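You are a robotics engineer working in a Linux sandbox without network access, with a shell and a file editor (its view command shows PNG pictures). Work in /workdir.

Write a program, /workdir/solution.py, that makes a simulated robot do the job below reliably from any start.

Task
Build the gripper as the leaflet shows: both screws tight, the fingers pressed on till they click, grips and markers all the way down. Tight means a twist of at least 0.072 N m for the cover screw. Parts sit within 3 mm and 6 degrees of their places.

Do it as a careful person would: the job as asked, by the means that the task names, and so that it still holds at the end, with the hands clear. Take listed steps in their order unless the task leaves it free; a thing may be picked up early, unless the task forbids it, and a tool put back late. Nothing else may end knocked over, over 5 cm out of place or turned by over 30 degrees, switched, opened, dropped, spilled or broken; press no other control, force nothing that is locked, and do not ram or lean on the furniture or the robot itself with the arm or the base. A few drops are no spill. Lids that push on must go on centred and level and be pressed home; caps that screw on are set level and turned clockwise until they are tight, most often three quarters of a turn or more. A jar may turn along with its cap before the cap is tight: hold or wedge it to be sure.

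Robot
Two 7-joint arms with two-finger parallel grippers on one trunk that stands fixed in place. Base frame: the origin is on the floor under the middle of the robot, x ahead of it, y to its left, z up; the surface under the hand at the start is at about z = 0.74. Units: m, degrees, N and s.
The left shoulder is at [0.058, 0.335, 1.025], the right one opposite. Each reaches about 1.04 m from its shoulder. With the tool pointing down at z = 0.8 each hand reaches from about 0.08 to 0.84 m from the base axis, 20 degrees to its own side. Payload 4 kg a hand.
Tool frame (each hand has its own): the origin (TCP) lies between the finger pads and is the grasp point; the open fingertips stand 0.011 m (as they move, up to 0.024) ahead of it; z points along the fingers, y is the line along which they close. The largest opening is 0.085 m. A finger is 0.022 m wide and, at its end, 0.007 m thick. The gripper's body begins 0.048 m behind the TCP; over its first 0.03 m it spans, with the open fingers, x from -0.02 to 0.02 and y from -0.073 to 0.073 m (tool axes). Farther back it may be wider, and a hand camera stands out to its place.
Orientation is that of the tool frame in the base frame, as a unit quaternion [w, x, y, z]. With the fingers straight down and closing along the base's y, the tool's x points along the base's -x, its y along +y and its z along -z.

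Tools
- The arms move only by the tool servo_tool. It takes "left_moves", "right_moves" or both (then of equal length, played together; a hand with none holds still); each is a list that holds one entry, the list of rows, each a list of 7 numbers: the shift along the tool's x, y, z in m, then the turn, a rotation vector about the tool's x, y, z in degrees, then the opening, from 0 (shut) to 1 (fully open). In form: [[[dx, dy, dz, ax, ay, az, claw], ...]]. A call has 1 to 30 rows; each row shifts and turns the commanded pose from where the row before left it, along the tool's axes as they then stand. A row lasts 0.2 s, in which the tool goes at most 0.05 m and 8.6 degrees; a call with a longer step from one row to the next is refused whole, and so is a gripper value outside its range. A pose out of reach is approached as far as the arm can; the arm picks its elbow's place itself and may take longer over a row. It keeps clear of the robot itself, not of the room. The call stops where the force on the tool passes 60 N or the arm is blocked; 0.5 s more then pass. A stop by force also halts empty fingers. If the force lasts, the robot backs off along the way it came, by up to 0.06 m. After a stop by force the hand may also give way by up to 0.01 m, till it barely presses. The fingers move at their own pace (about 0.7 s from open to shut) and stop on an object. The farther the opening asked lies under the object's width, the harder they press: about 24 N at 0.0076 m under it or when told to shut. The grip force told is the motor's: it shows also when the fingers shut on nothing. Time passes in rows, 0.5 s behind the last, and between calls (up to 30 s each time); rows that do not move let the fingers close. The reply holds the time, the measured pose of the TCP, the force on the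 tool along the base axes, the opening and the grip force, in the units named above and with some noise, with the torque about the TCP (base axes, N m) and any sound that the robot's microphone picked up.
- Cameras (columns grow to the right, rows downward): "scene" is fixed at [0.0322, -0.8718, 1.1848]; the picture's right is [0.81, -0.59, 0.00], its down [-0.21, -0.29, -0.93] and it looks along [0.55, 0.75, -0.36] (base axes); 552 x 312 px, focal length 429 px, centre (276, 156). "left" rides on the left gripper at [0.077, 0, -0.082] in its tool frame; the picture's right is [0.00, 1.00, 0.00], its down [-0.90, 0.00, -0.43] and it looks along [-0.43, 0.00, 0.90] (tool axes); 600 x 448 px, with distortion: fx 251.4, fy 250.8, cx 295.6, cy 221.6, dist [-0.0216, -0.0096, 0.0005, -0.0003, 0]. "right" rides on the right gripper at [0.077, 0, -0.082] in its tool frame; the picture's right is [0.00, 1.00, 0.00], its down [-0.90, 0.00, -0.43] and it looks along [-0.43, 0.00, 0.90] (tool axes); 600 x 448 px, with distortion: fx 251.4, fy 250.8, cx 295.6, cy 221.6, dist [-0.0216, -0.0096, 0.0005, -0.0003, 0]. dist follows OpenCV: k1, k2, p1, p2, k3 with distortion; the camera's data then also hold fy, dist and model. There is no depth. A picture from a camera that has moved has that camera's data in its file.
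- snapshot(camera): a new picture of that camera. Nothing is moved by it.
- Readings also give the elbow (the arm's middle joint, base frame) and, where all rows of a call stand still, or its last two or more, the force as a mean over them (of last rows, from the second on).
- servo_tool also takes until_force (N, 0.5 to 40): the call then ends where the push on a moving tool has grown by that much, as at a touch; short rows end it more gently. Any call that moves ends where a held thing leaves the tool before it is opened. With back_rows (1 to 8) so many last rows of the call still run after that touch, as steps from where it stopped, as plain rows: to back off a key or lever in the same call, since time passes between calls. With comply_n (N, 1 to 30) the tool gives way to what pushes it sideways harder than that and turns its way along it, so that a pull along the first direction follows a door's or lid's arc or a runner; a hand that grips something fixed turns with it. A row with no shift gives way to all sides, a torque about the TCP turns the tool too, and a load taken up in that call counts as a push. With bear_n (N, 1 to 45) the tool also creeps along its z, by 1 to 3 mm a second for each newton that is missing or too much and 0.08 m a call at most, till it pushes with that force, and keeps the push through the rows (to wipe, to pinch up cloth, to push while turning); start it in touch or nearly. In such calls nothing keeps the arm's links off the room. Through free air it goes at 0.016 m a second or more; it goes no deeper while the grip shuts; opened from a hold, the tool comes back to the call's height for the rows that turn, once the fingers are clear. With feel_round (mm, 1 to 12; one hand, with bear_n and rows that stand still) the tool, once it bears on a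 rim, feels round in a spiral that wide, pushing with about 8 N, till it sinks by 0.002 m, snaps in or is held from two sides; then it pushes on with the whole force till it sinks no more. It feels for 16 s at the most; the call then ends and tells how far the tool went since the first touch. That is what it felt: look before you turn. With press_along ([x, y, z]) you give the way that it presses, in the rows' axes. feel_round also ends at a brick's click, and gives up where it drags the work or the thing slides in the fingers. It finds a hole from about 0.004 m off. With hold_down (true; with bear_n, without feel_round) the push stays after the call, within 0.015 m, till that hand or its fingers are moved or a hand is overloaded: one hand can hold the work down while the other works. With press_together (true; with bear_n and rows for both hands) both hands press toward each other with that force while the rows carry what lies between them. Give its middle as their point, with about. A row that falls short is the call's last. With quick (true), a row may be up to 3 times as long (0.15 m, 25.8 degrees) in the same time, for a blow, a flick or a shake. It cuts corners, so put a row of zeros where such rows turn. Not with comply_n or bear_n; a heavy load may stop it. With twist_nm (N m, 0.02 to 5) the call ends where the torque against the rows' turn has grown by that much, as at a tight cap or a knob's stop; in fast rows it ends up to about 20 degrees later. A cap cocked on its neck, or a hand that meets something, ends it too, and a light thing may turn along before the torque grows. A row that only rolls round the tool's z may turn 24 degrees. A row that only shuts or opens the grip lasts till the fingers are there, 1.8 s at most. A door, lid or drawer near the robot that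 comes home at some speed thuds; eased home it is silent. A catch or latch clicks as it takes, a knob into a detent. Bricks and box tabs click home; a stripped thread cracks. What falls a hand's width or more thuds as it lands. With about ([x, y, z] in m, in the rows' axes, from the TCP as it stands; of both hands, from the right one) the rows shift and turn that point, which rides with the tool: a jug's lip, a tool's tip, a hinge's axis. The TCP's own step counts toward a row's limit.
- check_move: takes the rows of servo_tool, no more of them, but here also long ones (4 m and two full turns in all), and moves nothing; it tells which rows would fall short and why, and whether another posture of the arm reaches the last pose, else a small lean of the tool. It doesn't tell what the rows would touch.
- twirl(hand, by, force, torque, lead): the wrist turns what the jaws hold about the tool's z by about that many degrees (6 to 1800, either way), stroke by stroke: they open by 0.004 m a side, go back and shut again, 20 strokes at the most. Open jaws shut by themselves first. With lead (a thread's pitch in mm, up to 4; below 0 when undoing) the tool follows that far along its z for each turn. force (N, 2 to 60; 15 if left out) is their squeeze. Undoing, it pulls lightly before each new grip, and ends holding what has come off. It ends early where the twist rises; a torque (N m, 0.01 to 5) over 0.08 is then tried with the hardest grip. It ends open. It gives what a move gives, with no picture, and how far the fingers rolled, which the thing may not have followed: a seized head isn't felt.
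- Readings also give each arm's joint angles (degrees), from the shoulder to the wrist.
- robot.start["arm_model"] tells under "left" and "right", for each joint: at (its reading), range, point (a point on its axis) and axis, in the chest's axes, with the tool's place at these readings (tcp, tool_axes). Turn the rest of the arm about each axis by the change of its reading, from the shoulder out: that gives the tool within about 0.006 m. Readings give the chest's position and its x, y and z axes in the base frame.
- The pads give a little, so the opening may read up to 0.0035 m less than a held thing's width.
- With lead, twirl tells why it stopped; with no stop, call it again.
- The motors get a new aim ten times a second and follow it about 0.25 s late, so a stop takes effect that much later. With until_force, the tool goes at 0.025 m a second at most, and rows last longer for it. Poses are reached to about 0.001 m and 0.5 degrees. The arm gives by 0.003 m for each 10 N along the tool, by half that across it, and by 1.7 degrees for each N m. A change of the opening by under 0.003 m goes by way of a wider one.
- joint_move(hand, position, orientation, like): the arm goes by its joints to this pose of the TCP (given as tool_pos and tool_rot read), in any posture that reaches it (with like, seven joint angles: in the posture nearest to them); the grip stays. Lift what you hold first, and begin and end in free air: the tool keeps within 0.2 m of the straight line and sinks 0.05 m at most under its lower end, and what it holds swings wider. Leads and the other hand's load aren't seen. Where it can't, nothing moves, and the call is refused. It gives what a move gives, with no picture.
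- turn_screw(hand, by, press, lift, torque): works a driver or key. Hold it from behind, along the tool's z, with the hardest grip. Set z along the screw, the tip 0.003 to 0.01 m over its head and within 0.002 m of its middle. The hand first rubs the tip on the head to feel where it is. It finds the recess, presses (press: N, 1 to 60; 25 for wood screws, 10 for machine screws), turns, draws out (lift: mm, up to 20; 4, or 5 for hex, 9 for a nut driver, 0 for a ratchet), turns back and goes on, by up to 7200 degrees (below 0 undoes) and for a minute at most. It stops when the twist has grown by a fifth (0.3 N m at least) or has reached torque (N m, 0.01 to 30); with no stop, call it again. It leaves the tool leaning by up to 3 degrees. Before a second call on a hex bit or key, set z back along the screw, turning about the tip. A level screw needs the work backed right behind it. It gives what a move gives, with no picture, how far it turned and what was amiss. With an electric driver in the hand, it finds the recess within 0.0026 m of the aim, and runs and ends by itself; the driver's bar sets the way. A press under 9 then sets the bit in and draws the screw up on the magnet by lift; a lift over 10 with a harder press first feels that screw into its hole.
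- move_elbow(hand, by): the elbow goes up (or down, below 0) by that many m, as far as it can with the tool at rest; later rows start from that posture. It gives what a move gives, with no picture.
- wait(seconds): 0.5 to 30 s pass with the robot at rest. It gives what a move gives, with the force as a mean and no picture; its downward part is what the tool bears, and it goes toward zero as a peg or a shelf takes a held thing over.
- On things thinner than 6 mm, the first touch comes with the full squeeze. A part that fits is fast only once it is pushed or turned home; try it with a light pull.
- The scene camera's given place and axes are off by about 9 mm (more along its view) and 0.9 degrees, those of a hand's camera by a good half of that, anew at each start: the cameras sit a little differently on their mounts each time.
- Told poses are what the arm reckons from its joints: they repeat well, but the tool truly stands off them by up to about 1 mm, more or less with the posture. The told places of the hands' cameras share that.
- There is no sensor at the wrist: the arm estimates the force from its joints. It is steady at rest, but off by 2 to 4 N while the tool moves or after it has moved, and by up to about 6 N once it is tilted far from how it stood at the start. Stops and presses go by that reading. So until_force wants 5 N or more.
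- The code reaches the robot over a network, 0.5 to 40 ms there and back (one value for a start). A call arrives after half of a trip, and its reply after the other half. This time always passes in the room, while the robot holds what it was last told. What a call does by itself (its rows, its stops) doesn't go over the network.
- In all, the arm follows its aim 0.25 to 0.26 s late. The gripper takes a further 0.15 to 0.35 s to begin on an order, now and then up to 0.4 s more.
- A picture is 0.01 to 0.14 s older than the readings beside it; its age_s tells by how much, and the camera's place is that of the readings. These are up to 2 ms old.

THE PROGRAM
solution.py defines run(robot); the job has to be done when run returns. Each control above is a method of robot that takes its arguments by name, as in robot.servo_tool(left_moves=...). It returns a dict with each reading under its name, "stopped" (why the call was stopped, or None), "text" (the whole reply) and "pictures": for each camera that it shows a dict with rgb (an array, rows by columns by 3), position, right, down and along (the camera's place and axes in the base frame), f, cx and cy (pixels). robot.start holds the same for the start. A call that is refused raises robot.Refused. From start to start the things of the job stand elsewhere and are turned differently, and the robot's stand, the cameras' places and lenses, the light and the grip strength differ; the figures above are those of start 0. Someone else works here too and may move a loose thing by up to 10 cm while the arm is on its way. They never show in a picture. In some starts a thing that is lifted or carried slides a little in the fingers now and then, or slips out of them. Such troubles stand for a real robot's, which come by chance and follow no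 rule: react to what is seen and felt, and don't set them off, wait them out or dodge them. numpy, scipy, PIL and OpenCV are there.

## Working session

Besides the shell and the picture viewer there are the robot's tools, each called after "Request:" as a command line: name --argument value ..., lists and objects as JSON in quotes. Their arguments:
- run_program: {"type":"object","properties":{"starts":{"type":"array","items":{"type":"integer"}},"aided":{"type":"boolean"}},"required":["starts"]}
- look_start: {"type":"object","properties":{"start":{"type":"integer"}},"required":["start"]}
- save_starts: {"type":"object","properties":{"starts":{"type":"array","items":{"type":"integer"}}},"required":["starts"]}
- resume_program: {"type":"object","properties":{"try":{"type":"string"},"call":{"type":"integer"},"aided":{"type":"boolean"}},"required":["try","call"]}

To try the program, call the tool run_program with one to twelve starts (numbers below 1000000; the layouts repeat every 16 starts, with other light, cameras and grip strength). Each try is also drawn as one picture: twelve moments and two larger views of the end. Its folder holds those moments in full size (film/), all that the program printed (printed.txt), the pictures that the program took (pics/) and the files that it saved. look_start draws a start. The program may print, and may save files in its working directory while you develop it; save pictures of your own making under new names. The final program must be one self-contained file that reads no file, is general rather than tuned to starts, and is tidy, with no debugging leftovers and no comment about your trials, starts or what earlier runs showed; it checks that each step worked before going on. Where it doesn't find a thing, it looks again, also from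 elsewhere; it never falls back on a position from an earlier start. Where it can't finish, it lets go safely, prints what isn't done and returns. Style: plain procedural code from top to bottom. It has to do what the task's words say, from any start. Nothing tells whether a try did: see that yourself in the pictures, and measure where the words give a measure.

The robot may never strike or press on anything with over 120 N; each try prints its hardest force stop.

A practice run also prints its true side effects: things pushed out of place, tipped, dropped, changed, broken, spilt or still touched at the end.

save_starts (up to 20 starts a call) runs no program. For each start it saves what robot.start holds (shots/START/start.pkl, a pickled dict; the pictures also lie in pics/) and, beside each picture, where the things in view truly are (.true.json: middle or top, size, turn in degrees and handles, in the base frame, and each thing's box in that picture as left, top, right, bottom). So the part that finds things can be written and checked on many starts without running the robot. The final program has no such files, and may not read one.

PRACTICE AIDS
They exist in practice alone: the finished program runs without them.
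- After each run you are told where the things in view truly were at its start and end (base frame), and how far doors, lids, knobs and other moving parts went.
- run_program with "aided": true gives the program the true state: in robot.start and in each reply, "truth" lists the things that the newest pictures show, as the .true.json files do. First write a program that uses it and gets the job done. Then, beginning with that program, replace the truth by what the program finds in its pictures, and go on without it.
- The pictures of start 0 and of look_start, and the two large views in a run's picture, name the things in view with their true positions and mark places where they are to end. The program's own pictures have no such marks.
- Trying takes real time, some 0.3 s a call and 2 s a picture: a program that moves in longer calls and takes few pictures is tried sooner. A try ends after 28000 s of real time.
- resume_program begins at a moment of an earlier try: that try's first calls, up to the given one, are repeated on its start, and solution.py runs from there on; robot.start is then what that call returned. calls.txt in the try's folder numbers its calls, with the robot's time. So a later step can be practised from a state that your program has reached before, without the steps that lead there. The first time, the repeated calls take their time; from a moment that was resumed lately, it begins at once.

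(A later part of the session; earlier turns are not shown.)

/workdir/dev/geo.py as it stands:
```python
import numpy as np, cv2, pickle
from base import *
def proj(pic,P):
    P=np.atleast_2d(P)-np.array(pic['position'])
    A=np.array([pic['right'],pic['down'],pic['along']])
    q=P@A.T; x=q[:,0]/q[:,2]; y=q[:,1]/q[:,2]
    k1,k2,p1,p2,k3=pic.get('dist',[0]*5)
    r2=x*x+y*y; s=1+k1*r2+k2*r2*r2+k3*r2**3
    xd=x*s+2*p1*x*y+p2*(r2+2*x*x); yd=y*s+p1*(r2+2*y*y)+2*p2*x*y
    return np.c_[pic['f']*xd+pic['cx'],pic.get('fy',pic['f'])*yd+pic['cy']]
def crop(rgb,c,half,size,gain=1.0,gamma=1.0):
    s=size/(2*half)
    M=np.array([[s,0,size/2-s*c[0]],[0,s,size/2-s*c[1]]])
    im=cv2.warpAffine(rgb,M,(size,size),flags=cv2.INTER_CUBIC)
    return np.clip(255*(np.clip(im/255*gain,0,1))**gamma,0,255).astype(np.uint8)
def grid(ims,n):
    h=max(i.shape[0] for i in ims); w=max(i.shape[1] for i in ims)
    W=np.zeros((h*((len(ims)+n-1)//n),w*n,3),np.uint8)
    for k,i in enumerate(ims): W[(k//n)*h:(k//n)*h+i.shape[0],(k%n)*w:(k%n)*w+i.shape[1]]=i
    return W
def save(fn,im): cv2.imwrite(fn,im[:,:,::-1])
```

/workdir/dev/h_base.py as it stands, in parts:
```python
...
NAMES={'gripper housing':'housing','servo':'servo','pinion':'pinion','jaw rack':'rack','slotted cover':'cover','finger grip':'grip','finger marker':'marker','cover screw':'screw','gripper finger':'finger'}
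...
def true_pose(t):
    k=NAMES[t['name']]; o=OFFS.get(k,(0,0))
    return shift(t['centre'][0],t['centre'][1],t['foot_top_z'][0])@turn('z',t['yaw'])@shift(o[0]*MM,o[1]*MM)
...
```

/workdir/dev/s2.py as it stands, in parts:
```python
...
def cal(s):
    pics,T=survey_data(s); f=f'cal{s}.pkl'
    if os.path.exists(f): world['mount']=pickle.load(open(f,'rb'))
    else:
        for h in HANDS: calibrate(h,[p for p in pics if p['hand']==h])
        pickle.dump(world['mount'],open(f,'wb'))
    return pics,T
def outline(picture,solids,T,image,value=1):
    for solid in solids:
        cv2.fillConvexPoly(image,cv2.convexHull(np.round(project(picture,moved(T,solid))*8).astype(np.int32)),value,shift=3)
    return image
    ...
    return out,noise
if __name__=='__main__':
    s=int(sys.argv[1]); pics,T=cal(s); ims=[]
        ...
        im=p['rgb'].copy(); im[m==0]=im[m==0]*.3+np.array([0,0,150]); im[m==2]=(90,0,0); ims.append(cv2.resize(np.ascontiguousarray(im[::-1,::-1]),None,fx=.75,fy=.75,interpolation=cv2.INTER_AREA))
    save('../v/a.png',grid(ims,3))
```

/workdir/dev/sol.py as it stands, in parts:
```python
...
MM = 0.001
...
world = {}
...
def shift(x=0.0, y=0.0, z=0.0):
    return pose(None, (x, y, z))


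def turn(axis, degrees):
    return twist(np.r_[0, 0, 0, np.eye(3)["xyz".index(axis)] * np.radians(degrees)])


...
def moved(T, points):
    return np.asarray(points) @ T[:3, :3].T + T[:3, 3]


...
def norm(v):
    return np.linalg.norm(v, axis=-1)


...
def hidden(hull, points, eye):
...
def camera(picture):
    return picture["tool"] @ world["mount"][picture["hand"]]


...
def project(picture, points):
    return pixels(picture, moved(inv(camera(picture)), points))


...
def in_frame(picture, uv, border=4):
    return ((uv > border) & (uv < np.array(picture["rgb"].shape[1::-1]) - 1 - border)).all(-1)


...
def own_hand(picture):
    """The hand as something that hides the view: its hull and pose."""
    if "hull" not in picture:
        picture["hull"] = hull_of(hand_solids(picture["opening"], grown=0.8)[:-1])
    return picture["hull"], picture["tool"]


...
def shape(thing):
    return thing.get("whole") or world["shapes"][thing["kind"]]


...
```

View /workdir/v/a.png

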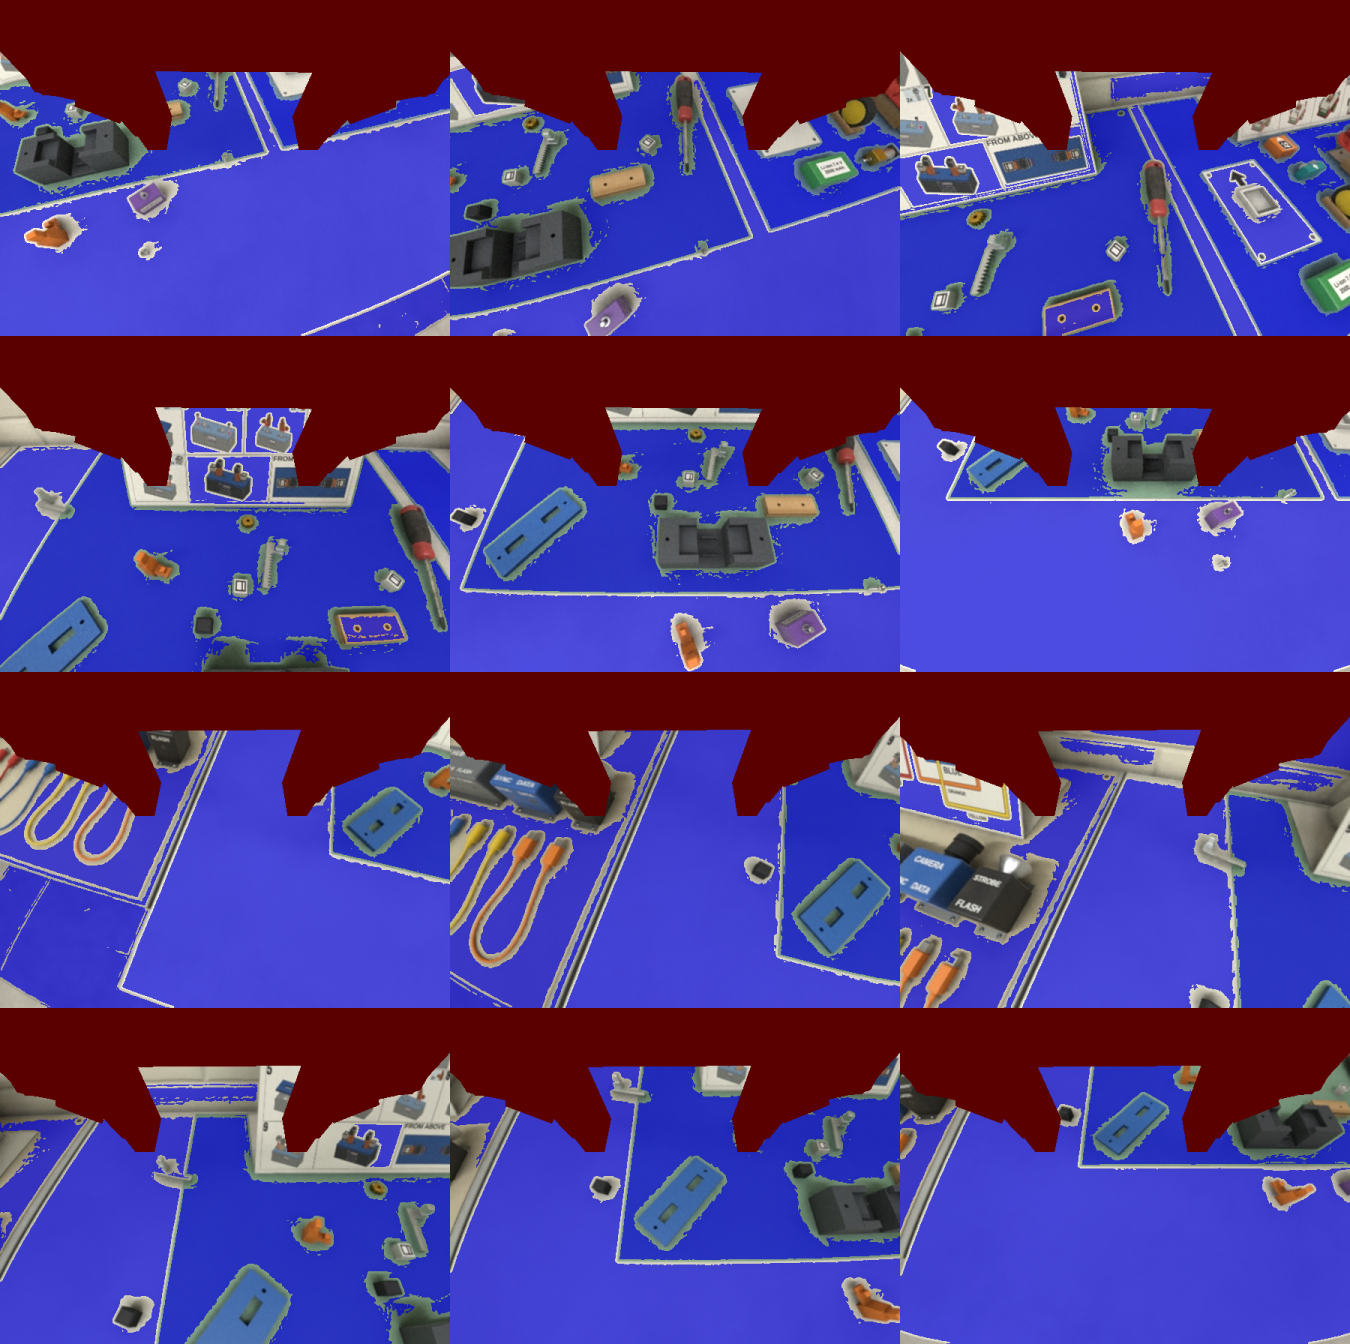

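```bash
cd /workdir/dev && cat > s3.py <<'E'
from s2 import cal
from dbg import *
def hand_mask(picture):
    h,w=picture['rgb'].shape[:2]
    uv=np.stack(np.meshgrid(np.arange(1.5,w,4),np.arange(1.5,h,4)),-1)
    C=camera(picture)
    lens = np.array([[picture["f"], 0, picture["cx"]], [0, picture.get("fy", picture["f"]), picture["cy"]], [0, 0, 1]])
    xy = cv2.undistortPoints(np.reshape(uv, (-1, 1, 2)) + 0.5, lens, np.array(picture.get("dist", [0.0] * 5)))[:, 0]
    M=world['mount'][picture['hand']]
    hid=hidden(own_hand(picture)[0],moved(M,np.c_[xy,np.ones(len(xy))]*.2),M[:3,3]).reshape(uv.shape[:2]).astype(np.uint8)
    return cv2.dilate(cv2.resize(hid,(w,h),interpolation=cv2.INTER_NEAREST),np.ones((11,11)))>0
def cutout(picture):
    image=cv2.GaussianBlur(picture['rgb'].astype(np.float32),(0,0),1.0)
    du,dv=(cv2.Sobel(image,cv2.CV_32F,k,1-k)/8 for k in (1,0))
    slope=np.sqrt((du**2+dv**2).sum(2))/(image.mean(2)/255+.25)
    hand=hand_mask(picture)
    calm=((slope<max(6.0,3*np.median(slope[~hand])))&~hand).astype(np.uint8)
    n,lab,st,cen=cv2.connectedComponentsWithStats(calm,connectivity=4)
    col=np.array([np.bincount(lab.ravel(),image[...,k].ravel(),n) for k in range(3)]).T/st[:,4:5]
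    area=st[:,4]; area[0]=0
    sat=1-col.min(1)/col.max(1)
    big=(area>5000)&(sat<.52)&(col.mean(1)>.42*np.percentile(image[~hand].mean(1),70))
    big|=(area>250)&(np.abs(np.log(col[:,None]/col[big])).max(2)<.12).any(1)
    out=1-cv2.dilate(big[lab].astype(np.uint8),np.ones((3,3)))
    out[hand]=2
    return out
X=np.arange(.2,1.05,.002);Y=np.arange(-.66,.56,.002); ZS=np.array([0,5,11,17,25,35,48])*MM
def carve(pics):
    G=np.stack(np.meshgrid(X,Y,ZS+world['table'],indexing='ij'),-1).astype(np.float32)
    yes=np.zeros(G.shape[:3],np.uint8); no=yes.copy()
    for p in pics:
        m=cutout(p); uv=project(p,G).astype(np.float32).reshape(len(X),-1,2)
        v=cv2.remap(m,uv[...,0],uv[...,1],cv2.INTER_NEAREST,borderMode=cv2.BORDER_CONSTANT,borderValue=2).reshape(yes.shape)
        v[norm(G-camera(p)[:3,3])>.48]=2
        yes+=v==1; no+=v==0
    return yes,no
if __name__=='__main__':
    ims=[]
    for s in map(int,sys.argv[1:]):
        pics,T=cal(s); t0=time.time(); yes,no=carve(pics); print(time.time()-t0)
        occ=(yes>=2)&(no==0)
        im=np.zeros(occ.shape[:2]+(3,),np.uint8); im[(yes+no)[...,1]<2]=(60,0,0)
        for k,c in enumerate([(60,60,60),(0,0,255),(0,160,255),(0,255,0),(255,255,0),(255,120,0),(255,255,255)]): im[occ[...,k]]=c
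        im=cv2.resize(im,None,fx=1.4,fy=1.4,interpolation=cv2.INTER_NEAREST)
        for t in T: cv2.circle(im,(int((t['centre'][1]-Y[0])/.002*1.4),int((t['centre'][0]-X[0])/.002*1.4)),2,(255,0,255),-1)
        ims.append(im[::-1,::-1])
    save('../v/a.png',grid(ims,2))
E
python s3.py 5 0 1 8
```

```text
5.132138967514038
4.205345392227173
4.137799501419067
3.882474184036255
```

View /workdir/v/a.png

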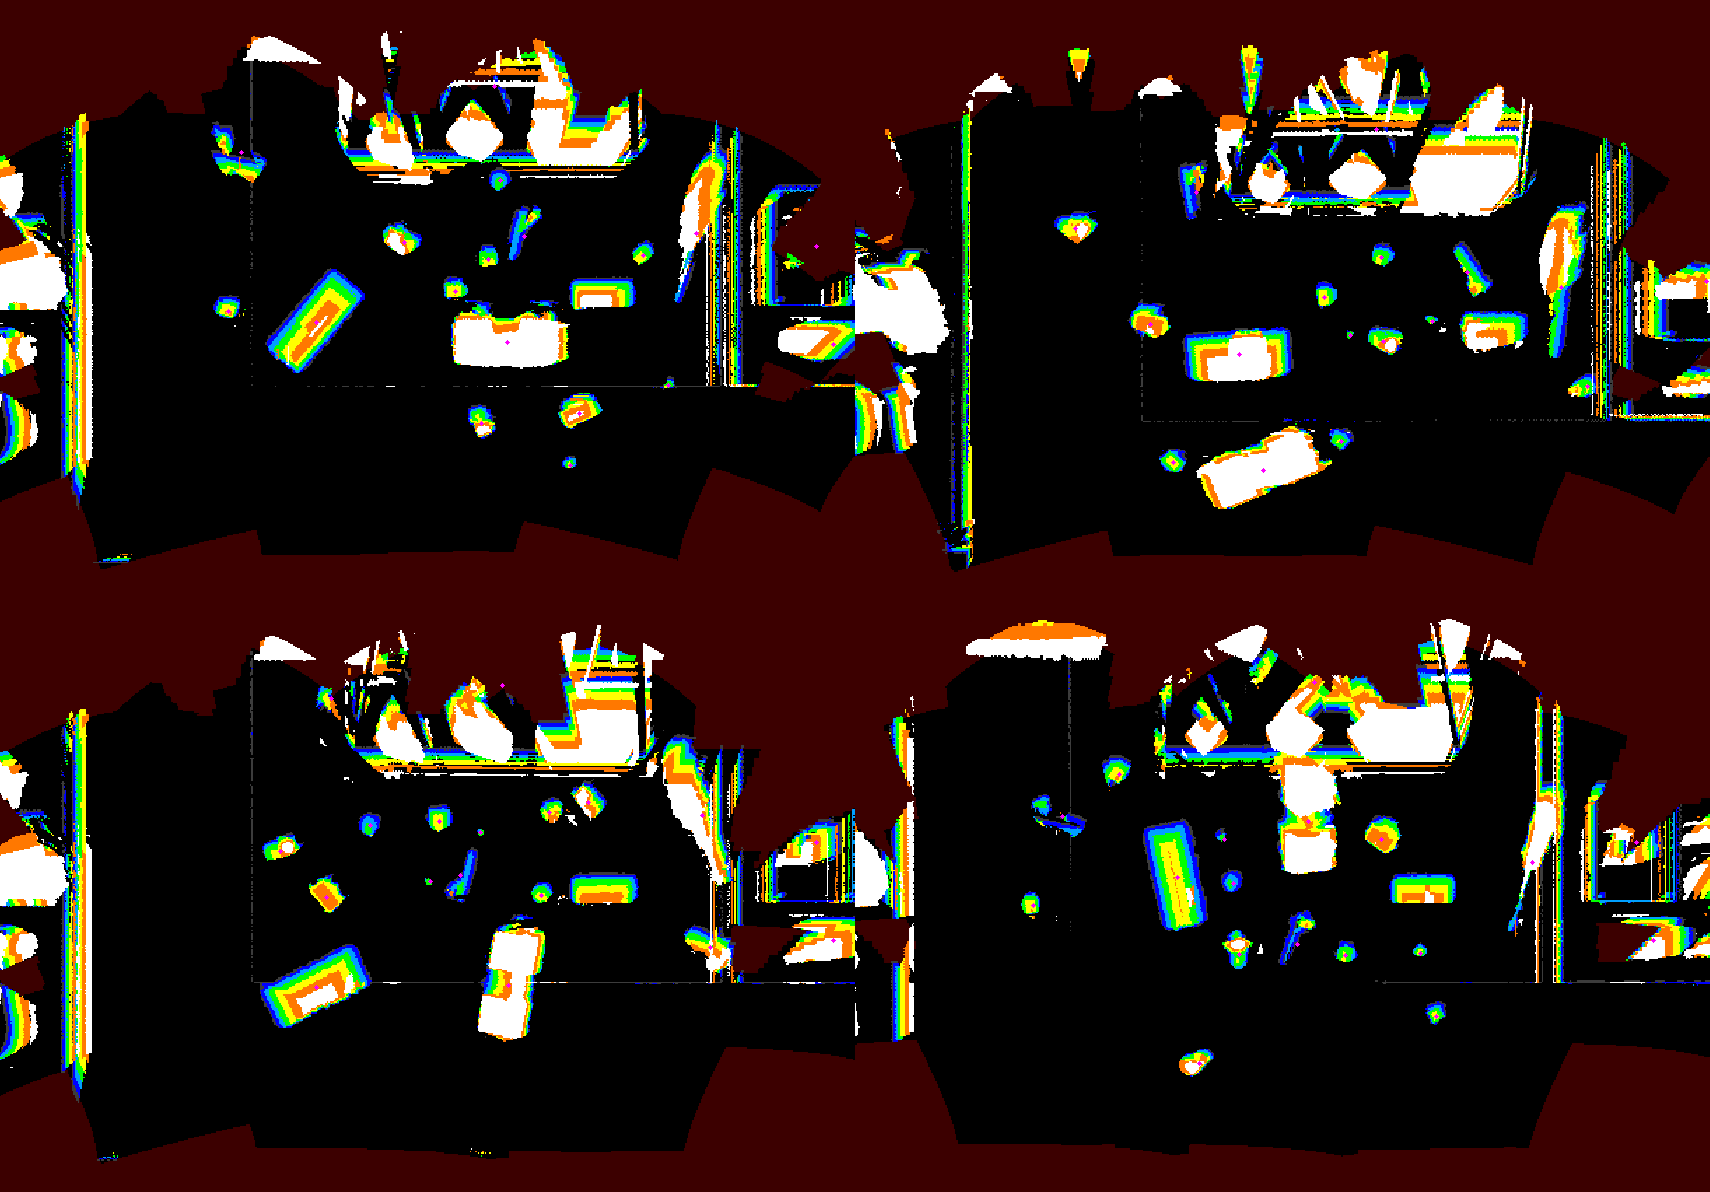

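```bash
cd /workdir/dev && cat > s4.py <<'E'
from s3 import *
from s2 import outline
from collections import defaultdict
S=defaultdict(list)
for s in range(16):
    pics,T=cal(s)
    for p in pics:
        m=cutout(p); im=cv2.GaussianBlur(p['rgb'],(0,0),.7); hsv=cv2.cvtColor(im,cv2.COLOR_RGB2HSV).astype(float); ref=np.median(hsv[m==0][:,2]); hsv[...,2]/=ref; hsv[...,0]*=2; hsv[...,1]/=255
        S['ref'].append(np.r_[0,0,ref][None])
        for t in T:
            if t['name'] not in NAMES or t['tilt']>1: continue
            k=NAMES[t['name']]; P=true_pose(t)
            if norm(P[:3,3]-camera(p)[:3,3])>.42 or not in_frame(p,project(p,P[:3,3]),20): continue
            sil=cv2.erode(outline(p,world['shapes'][k]['solids'],P,np.zeros(m.shape,np.uint8)),np.ones((3,3)))>0
            if sil.sum()<8 or (m[sil]==2).any(): continue
            v=hsv[sil]; S[k].append(v[np.random.randint(len(v),size=60)])
        g=hsv[m==0]; g=g[np.random.randint(len(g),size=100)]
        S['mat'].append(g[(g[:,0]>80)&(g[:,0]<170)&(g[:,1]>.14)]); S['bluemat'].append(g[(g[:,0]>170)&(g[:,0]<250)&(g[:,1]>.2)]); S['table'].append(g[g[:,1]<.14])
        if p is pics[4]:
            t=[t for t in T if t['name']=='leaflet'][0]
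            for name,xy in (('wood',None),):
                k=(hsv[...,0]>22)&(hsv[...,0]<45)&(hsv[...,1]>.3)&(hsv[...,1]<.62)&(m<2); k=cv2.erode(k.astype(np.uint8),np.ones((7,7)))>0
                if k.any(): S[name].append(hsv[k][np.random.randint(k.sum(),size=60)])
for k,v in S.items():
    v=np.concatenate(v); print('%-8s'%k,*[np.percentile(v[:,i],[3,15,50,85,97]).round(2 if i else 0) for i in range(3)])
E
python s4.py
```

```text
ref      [0. 0. 0. 0. 0.] [0. 0. 0. 0. 0.] [126.73 141.   179.5  209.7  250.35]
pinion   [36. 40. 42. 50. 68.] [0.36 0.59 0.73 0.8  0.91] [0.28 0.4  0.64 0.84 1.01]
marker   [ 20.  32.  60. 136. 240.] [0.01 0.03 0.08 0.14 0.2 ] [0.49 0.6  0.8  1.09 1.36]
finger   [22. 24. 26. 28. 32.] [0.47 0.67 0.75 0.8  0.83] [0.52 0.64 0.8  1.02 1.24]
mat      [100. 112. 132. 142. 152.] [0.17 0.18 0.2  0.22 0.27] [0.62 0.72 0.88 1.   1.07]
bluemat  [202. 206. 208. 210. 212.] [0.22 0.27 0.31 0.37 0.42] [0.63 0.77 0.92 1.02 1.09]
table    [ 22.  36.  48.  78. 156.] [0.   0.04 0.07 0.12 0.13] [0.86 0.98 1.07 1.24 1.41]
grip     [  0.  40. 150. 240. 300.] [0.02 0.04 0.08 0.16 0.22] [0.12 0.16 0.26 0.35 0.51]
screw    [ 38.  52.  90. 138. 170.] [0.03 0.05 0.09 0.14 0.19] [0.5  0.59 0.73 0.87 1.09]
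rack     [ 32.  42.  82. 146. 196.] [0.03 0.05 0.1  0.16 0.22] [0.39 0.56 0.76 0.97 1.2 ]
servo    [ 54. 248. 268. 276. 300.] [0.04 0.13 0.39 0.47 0.5 ] [0.36 0.47 0.65 0.82 0.94]
cover    [210. 216. 216. 218. 218.] [0.46 0.56 0.62 0.66 0.68] [0.48 0.73 0.88 1.02 1.12]
wood     [30. 32. 34. 36. 42.] [0.36 0.41 0.45 0.5  0.53] [0.81 0.97 1.1  1.18 1.23]
housing  [  0.  60. 180. 214. 240.] [0.   0.03 0.08 0.13 0.19] [0.14 0.21 0.35 0.5  0.59]
```

```bash
cd /workdir/dev && cat > s5.py <<'E'
from s3 import *
ims=[]
for s in (5,4):
    pics,T=cal(s); t=[t for t in T if t['name']=='leaflet'][0]; print(t)
    L=shift(t['centre'][0],t['centre'][1],.739)@turn('z',t['yaw']+90)
    u,v=np.meshgrid(np.arange(230,-230,-.5)*MM,np.arange(200,-20,-.5)*MM)
    P=np.stack([-.0965+v*np.sin(np.radians(36)),u,v*np.cos(np.radians(36))],-1)
    for k in ((3,2) if s==5 else (3,9)):
        uv=project(pics[k],moved(L,P)).astype(np.float32); im=cv2.remap(pics[k]['rgb'],uv[...,0],uv[...,1],cv2.INTER_LINEAR)
        for y in range(-200,201,50): cv2.line(im,((230-y)*2,400),((230-y)*2,440),(255,0,0),1); cv2.putText(im,str(y),((230-y)*2+2,435),0,.4,(255,0,0))
        for z in range(0,201,20): cv2.line(im,(0,(200-z)*2),(40,(200-z)*2),(255,0,0),1); cv2.putText(im,str(z),(2,(200-z)*2-2),0,.4,(255,0,0))
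        ims.append(im)
save('../v/a.png',grid(ims,2))
E
python s5.py
```

```text
{'name': 'leaflet', 'centre': [0.928, -0.145, 0.873], 'size': [0.42, 0.193, 0.265], 'yaw': -90.0, 'tilt': 0, 'foot_top_z': [0.74, 1.005]}
{'name': 'leaflet', 'centre': [0.878, 0.005, 0.873], 'size': [0.42, 0.193, 0.265], 'yaw': -90.0, 'tilt': 0, 'foot_top_z': [0.74, 1.005]}
```

View /workdir/v/a.png

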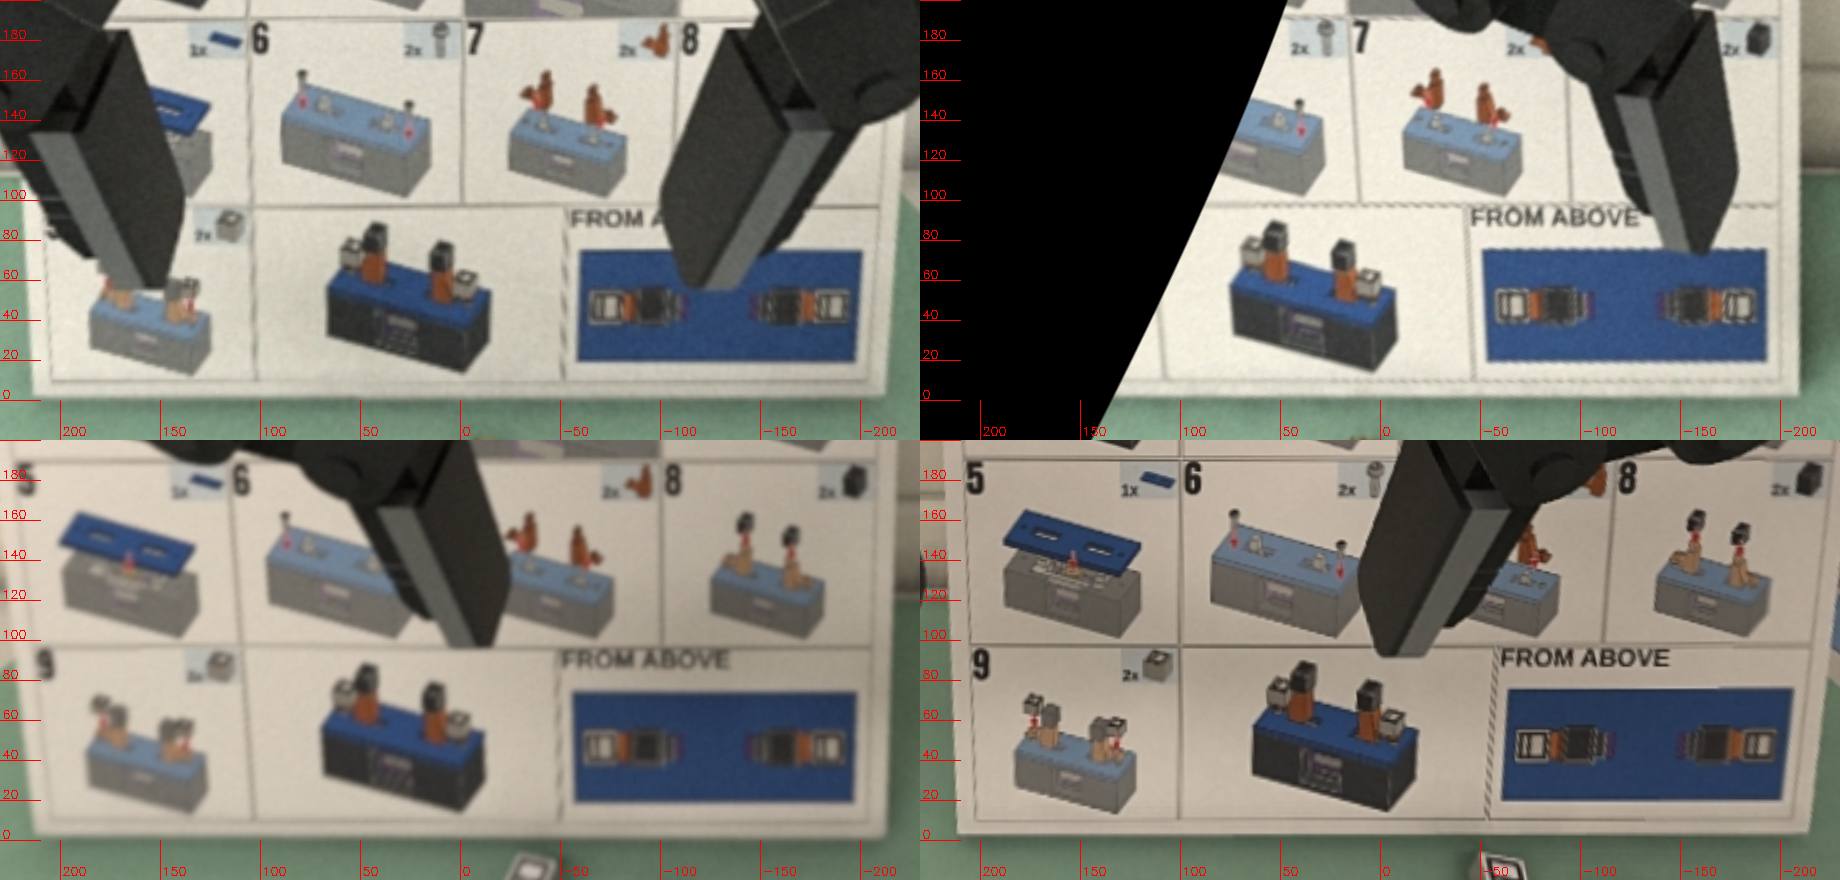

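```bash
cd /workdir/dev && cat > s5.py <<'E'
from s3 import *
ims=[]
for s in (5,4,10):
    pics,T=cal(s); t=[t for t in T if t['name']=='leaflet'][0]
    L=shift(t['centre'][0],t['centre'][1],.739)@turn('z',t['yaw']+90)
    u,v=np.meshgrid(np.arange(230,-230,-1.)*MM,np.arange(200,-20,-1.)*MM); res=[]
    ms=[hand_mask(p).astype(np.float32) for p in pics]
    def rect_(le,x0):
        P=np.stack([x0+v*np.sin(np.radians(le)),u,v*np.cos(np.radians(le))],-1); A=[];W=[]
        for k in (2,3,4,8,9,10):
            uv=project(pics[k],moved(L,P)).astype(np.float32); im=cv2.remap(pics[k]['rgb'].astype(np.float32).mean(2),uv[...,0],uv[...,1],cv2.INTER_LINEAR)
            w=cv2.remap(ms[k],uv[...,0],uv[...,1],cv2.INTER_LINEAR,borderValue=1)<.01; w&=(abs(u)<.205)&(v>.01)
            if w.sum()>500: A.append(im/np.percentile(im[w],80)); W.append(w)
        A=np.array(A);W=np.array(W); m=(A*W).sum(0)/(W.sum(0)+1e-6); return m,(((A-m)**2*W).sum()/(W.sum(0)-1).clip(0).sum())
    for le in (26,28,30,32,34,36):
        for x0 in (-.101,-.0985,-.096,-.0935): res.append((rect_(le,x0)[1],le,x0))
    res.sort(); print(res[:3]); im=np.clip(rect_(*res[0][1:])[0]*220,0,255).astype(np.uint8); im=np.ascontiguousarray(np.repeat(cv2.resize(im,None,fx=2,fy=2)[...,None],3,2))
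    for y in range(-200,201,50): cv2.line(im,((230-y)*2,400),((230-y)*2,440),(255,0,0),1); cv2.putText(im,str(y),((230-y)*2+2,435),0,.4,(255,0,0))
    for z in range(0,201,20): cv2.line(im,(0,(200-z)*2),(40,(200-z)*2),(255,0,0),1); cv2.putText(im,str(z),(2,(200-z)*2-2),0,.4,(255,0,0))
    ims.append(im)
save('../v/a.png',grid(ims[:2],1))
E
python s5.py
```

```text
[(np.float64(0.003949092289558787), 30, -0.101), (np.float64(0.004968868976094376), 28, -0.0985), (np.float64(0.005305605036395066), 30, -0.0985)]
[(np.float64(0.0044024758097168225), 30, -0.0985), (np.float64(0.0057381579389381605), 32, -0.101), (np.float64(0.005877247274718708), 28, -0.096)]
[(np.float64(0.008139300727074686), 30, -0.0985), (np.float64(0.008884309092176445), 32, -0.101), (np.float64(0.008993028700663992), 30, -0.096)]
```

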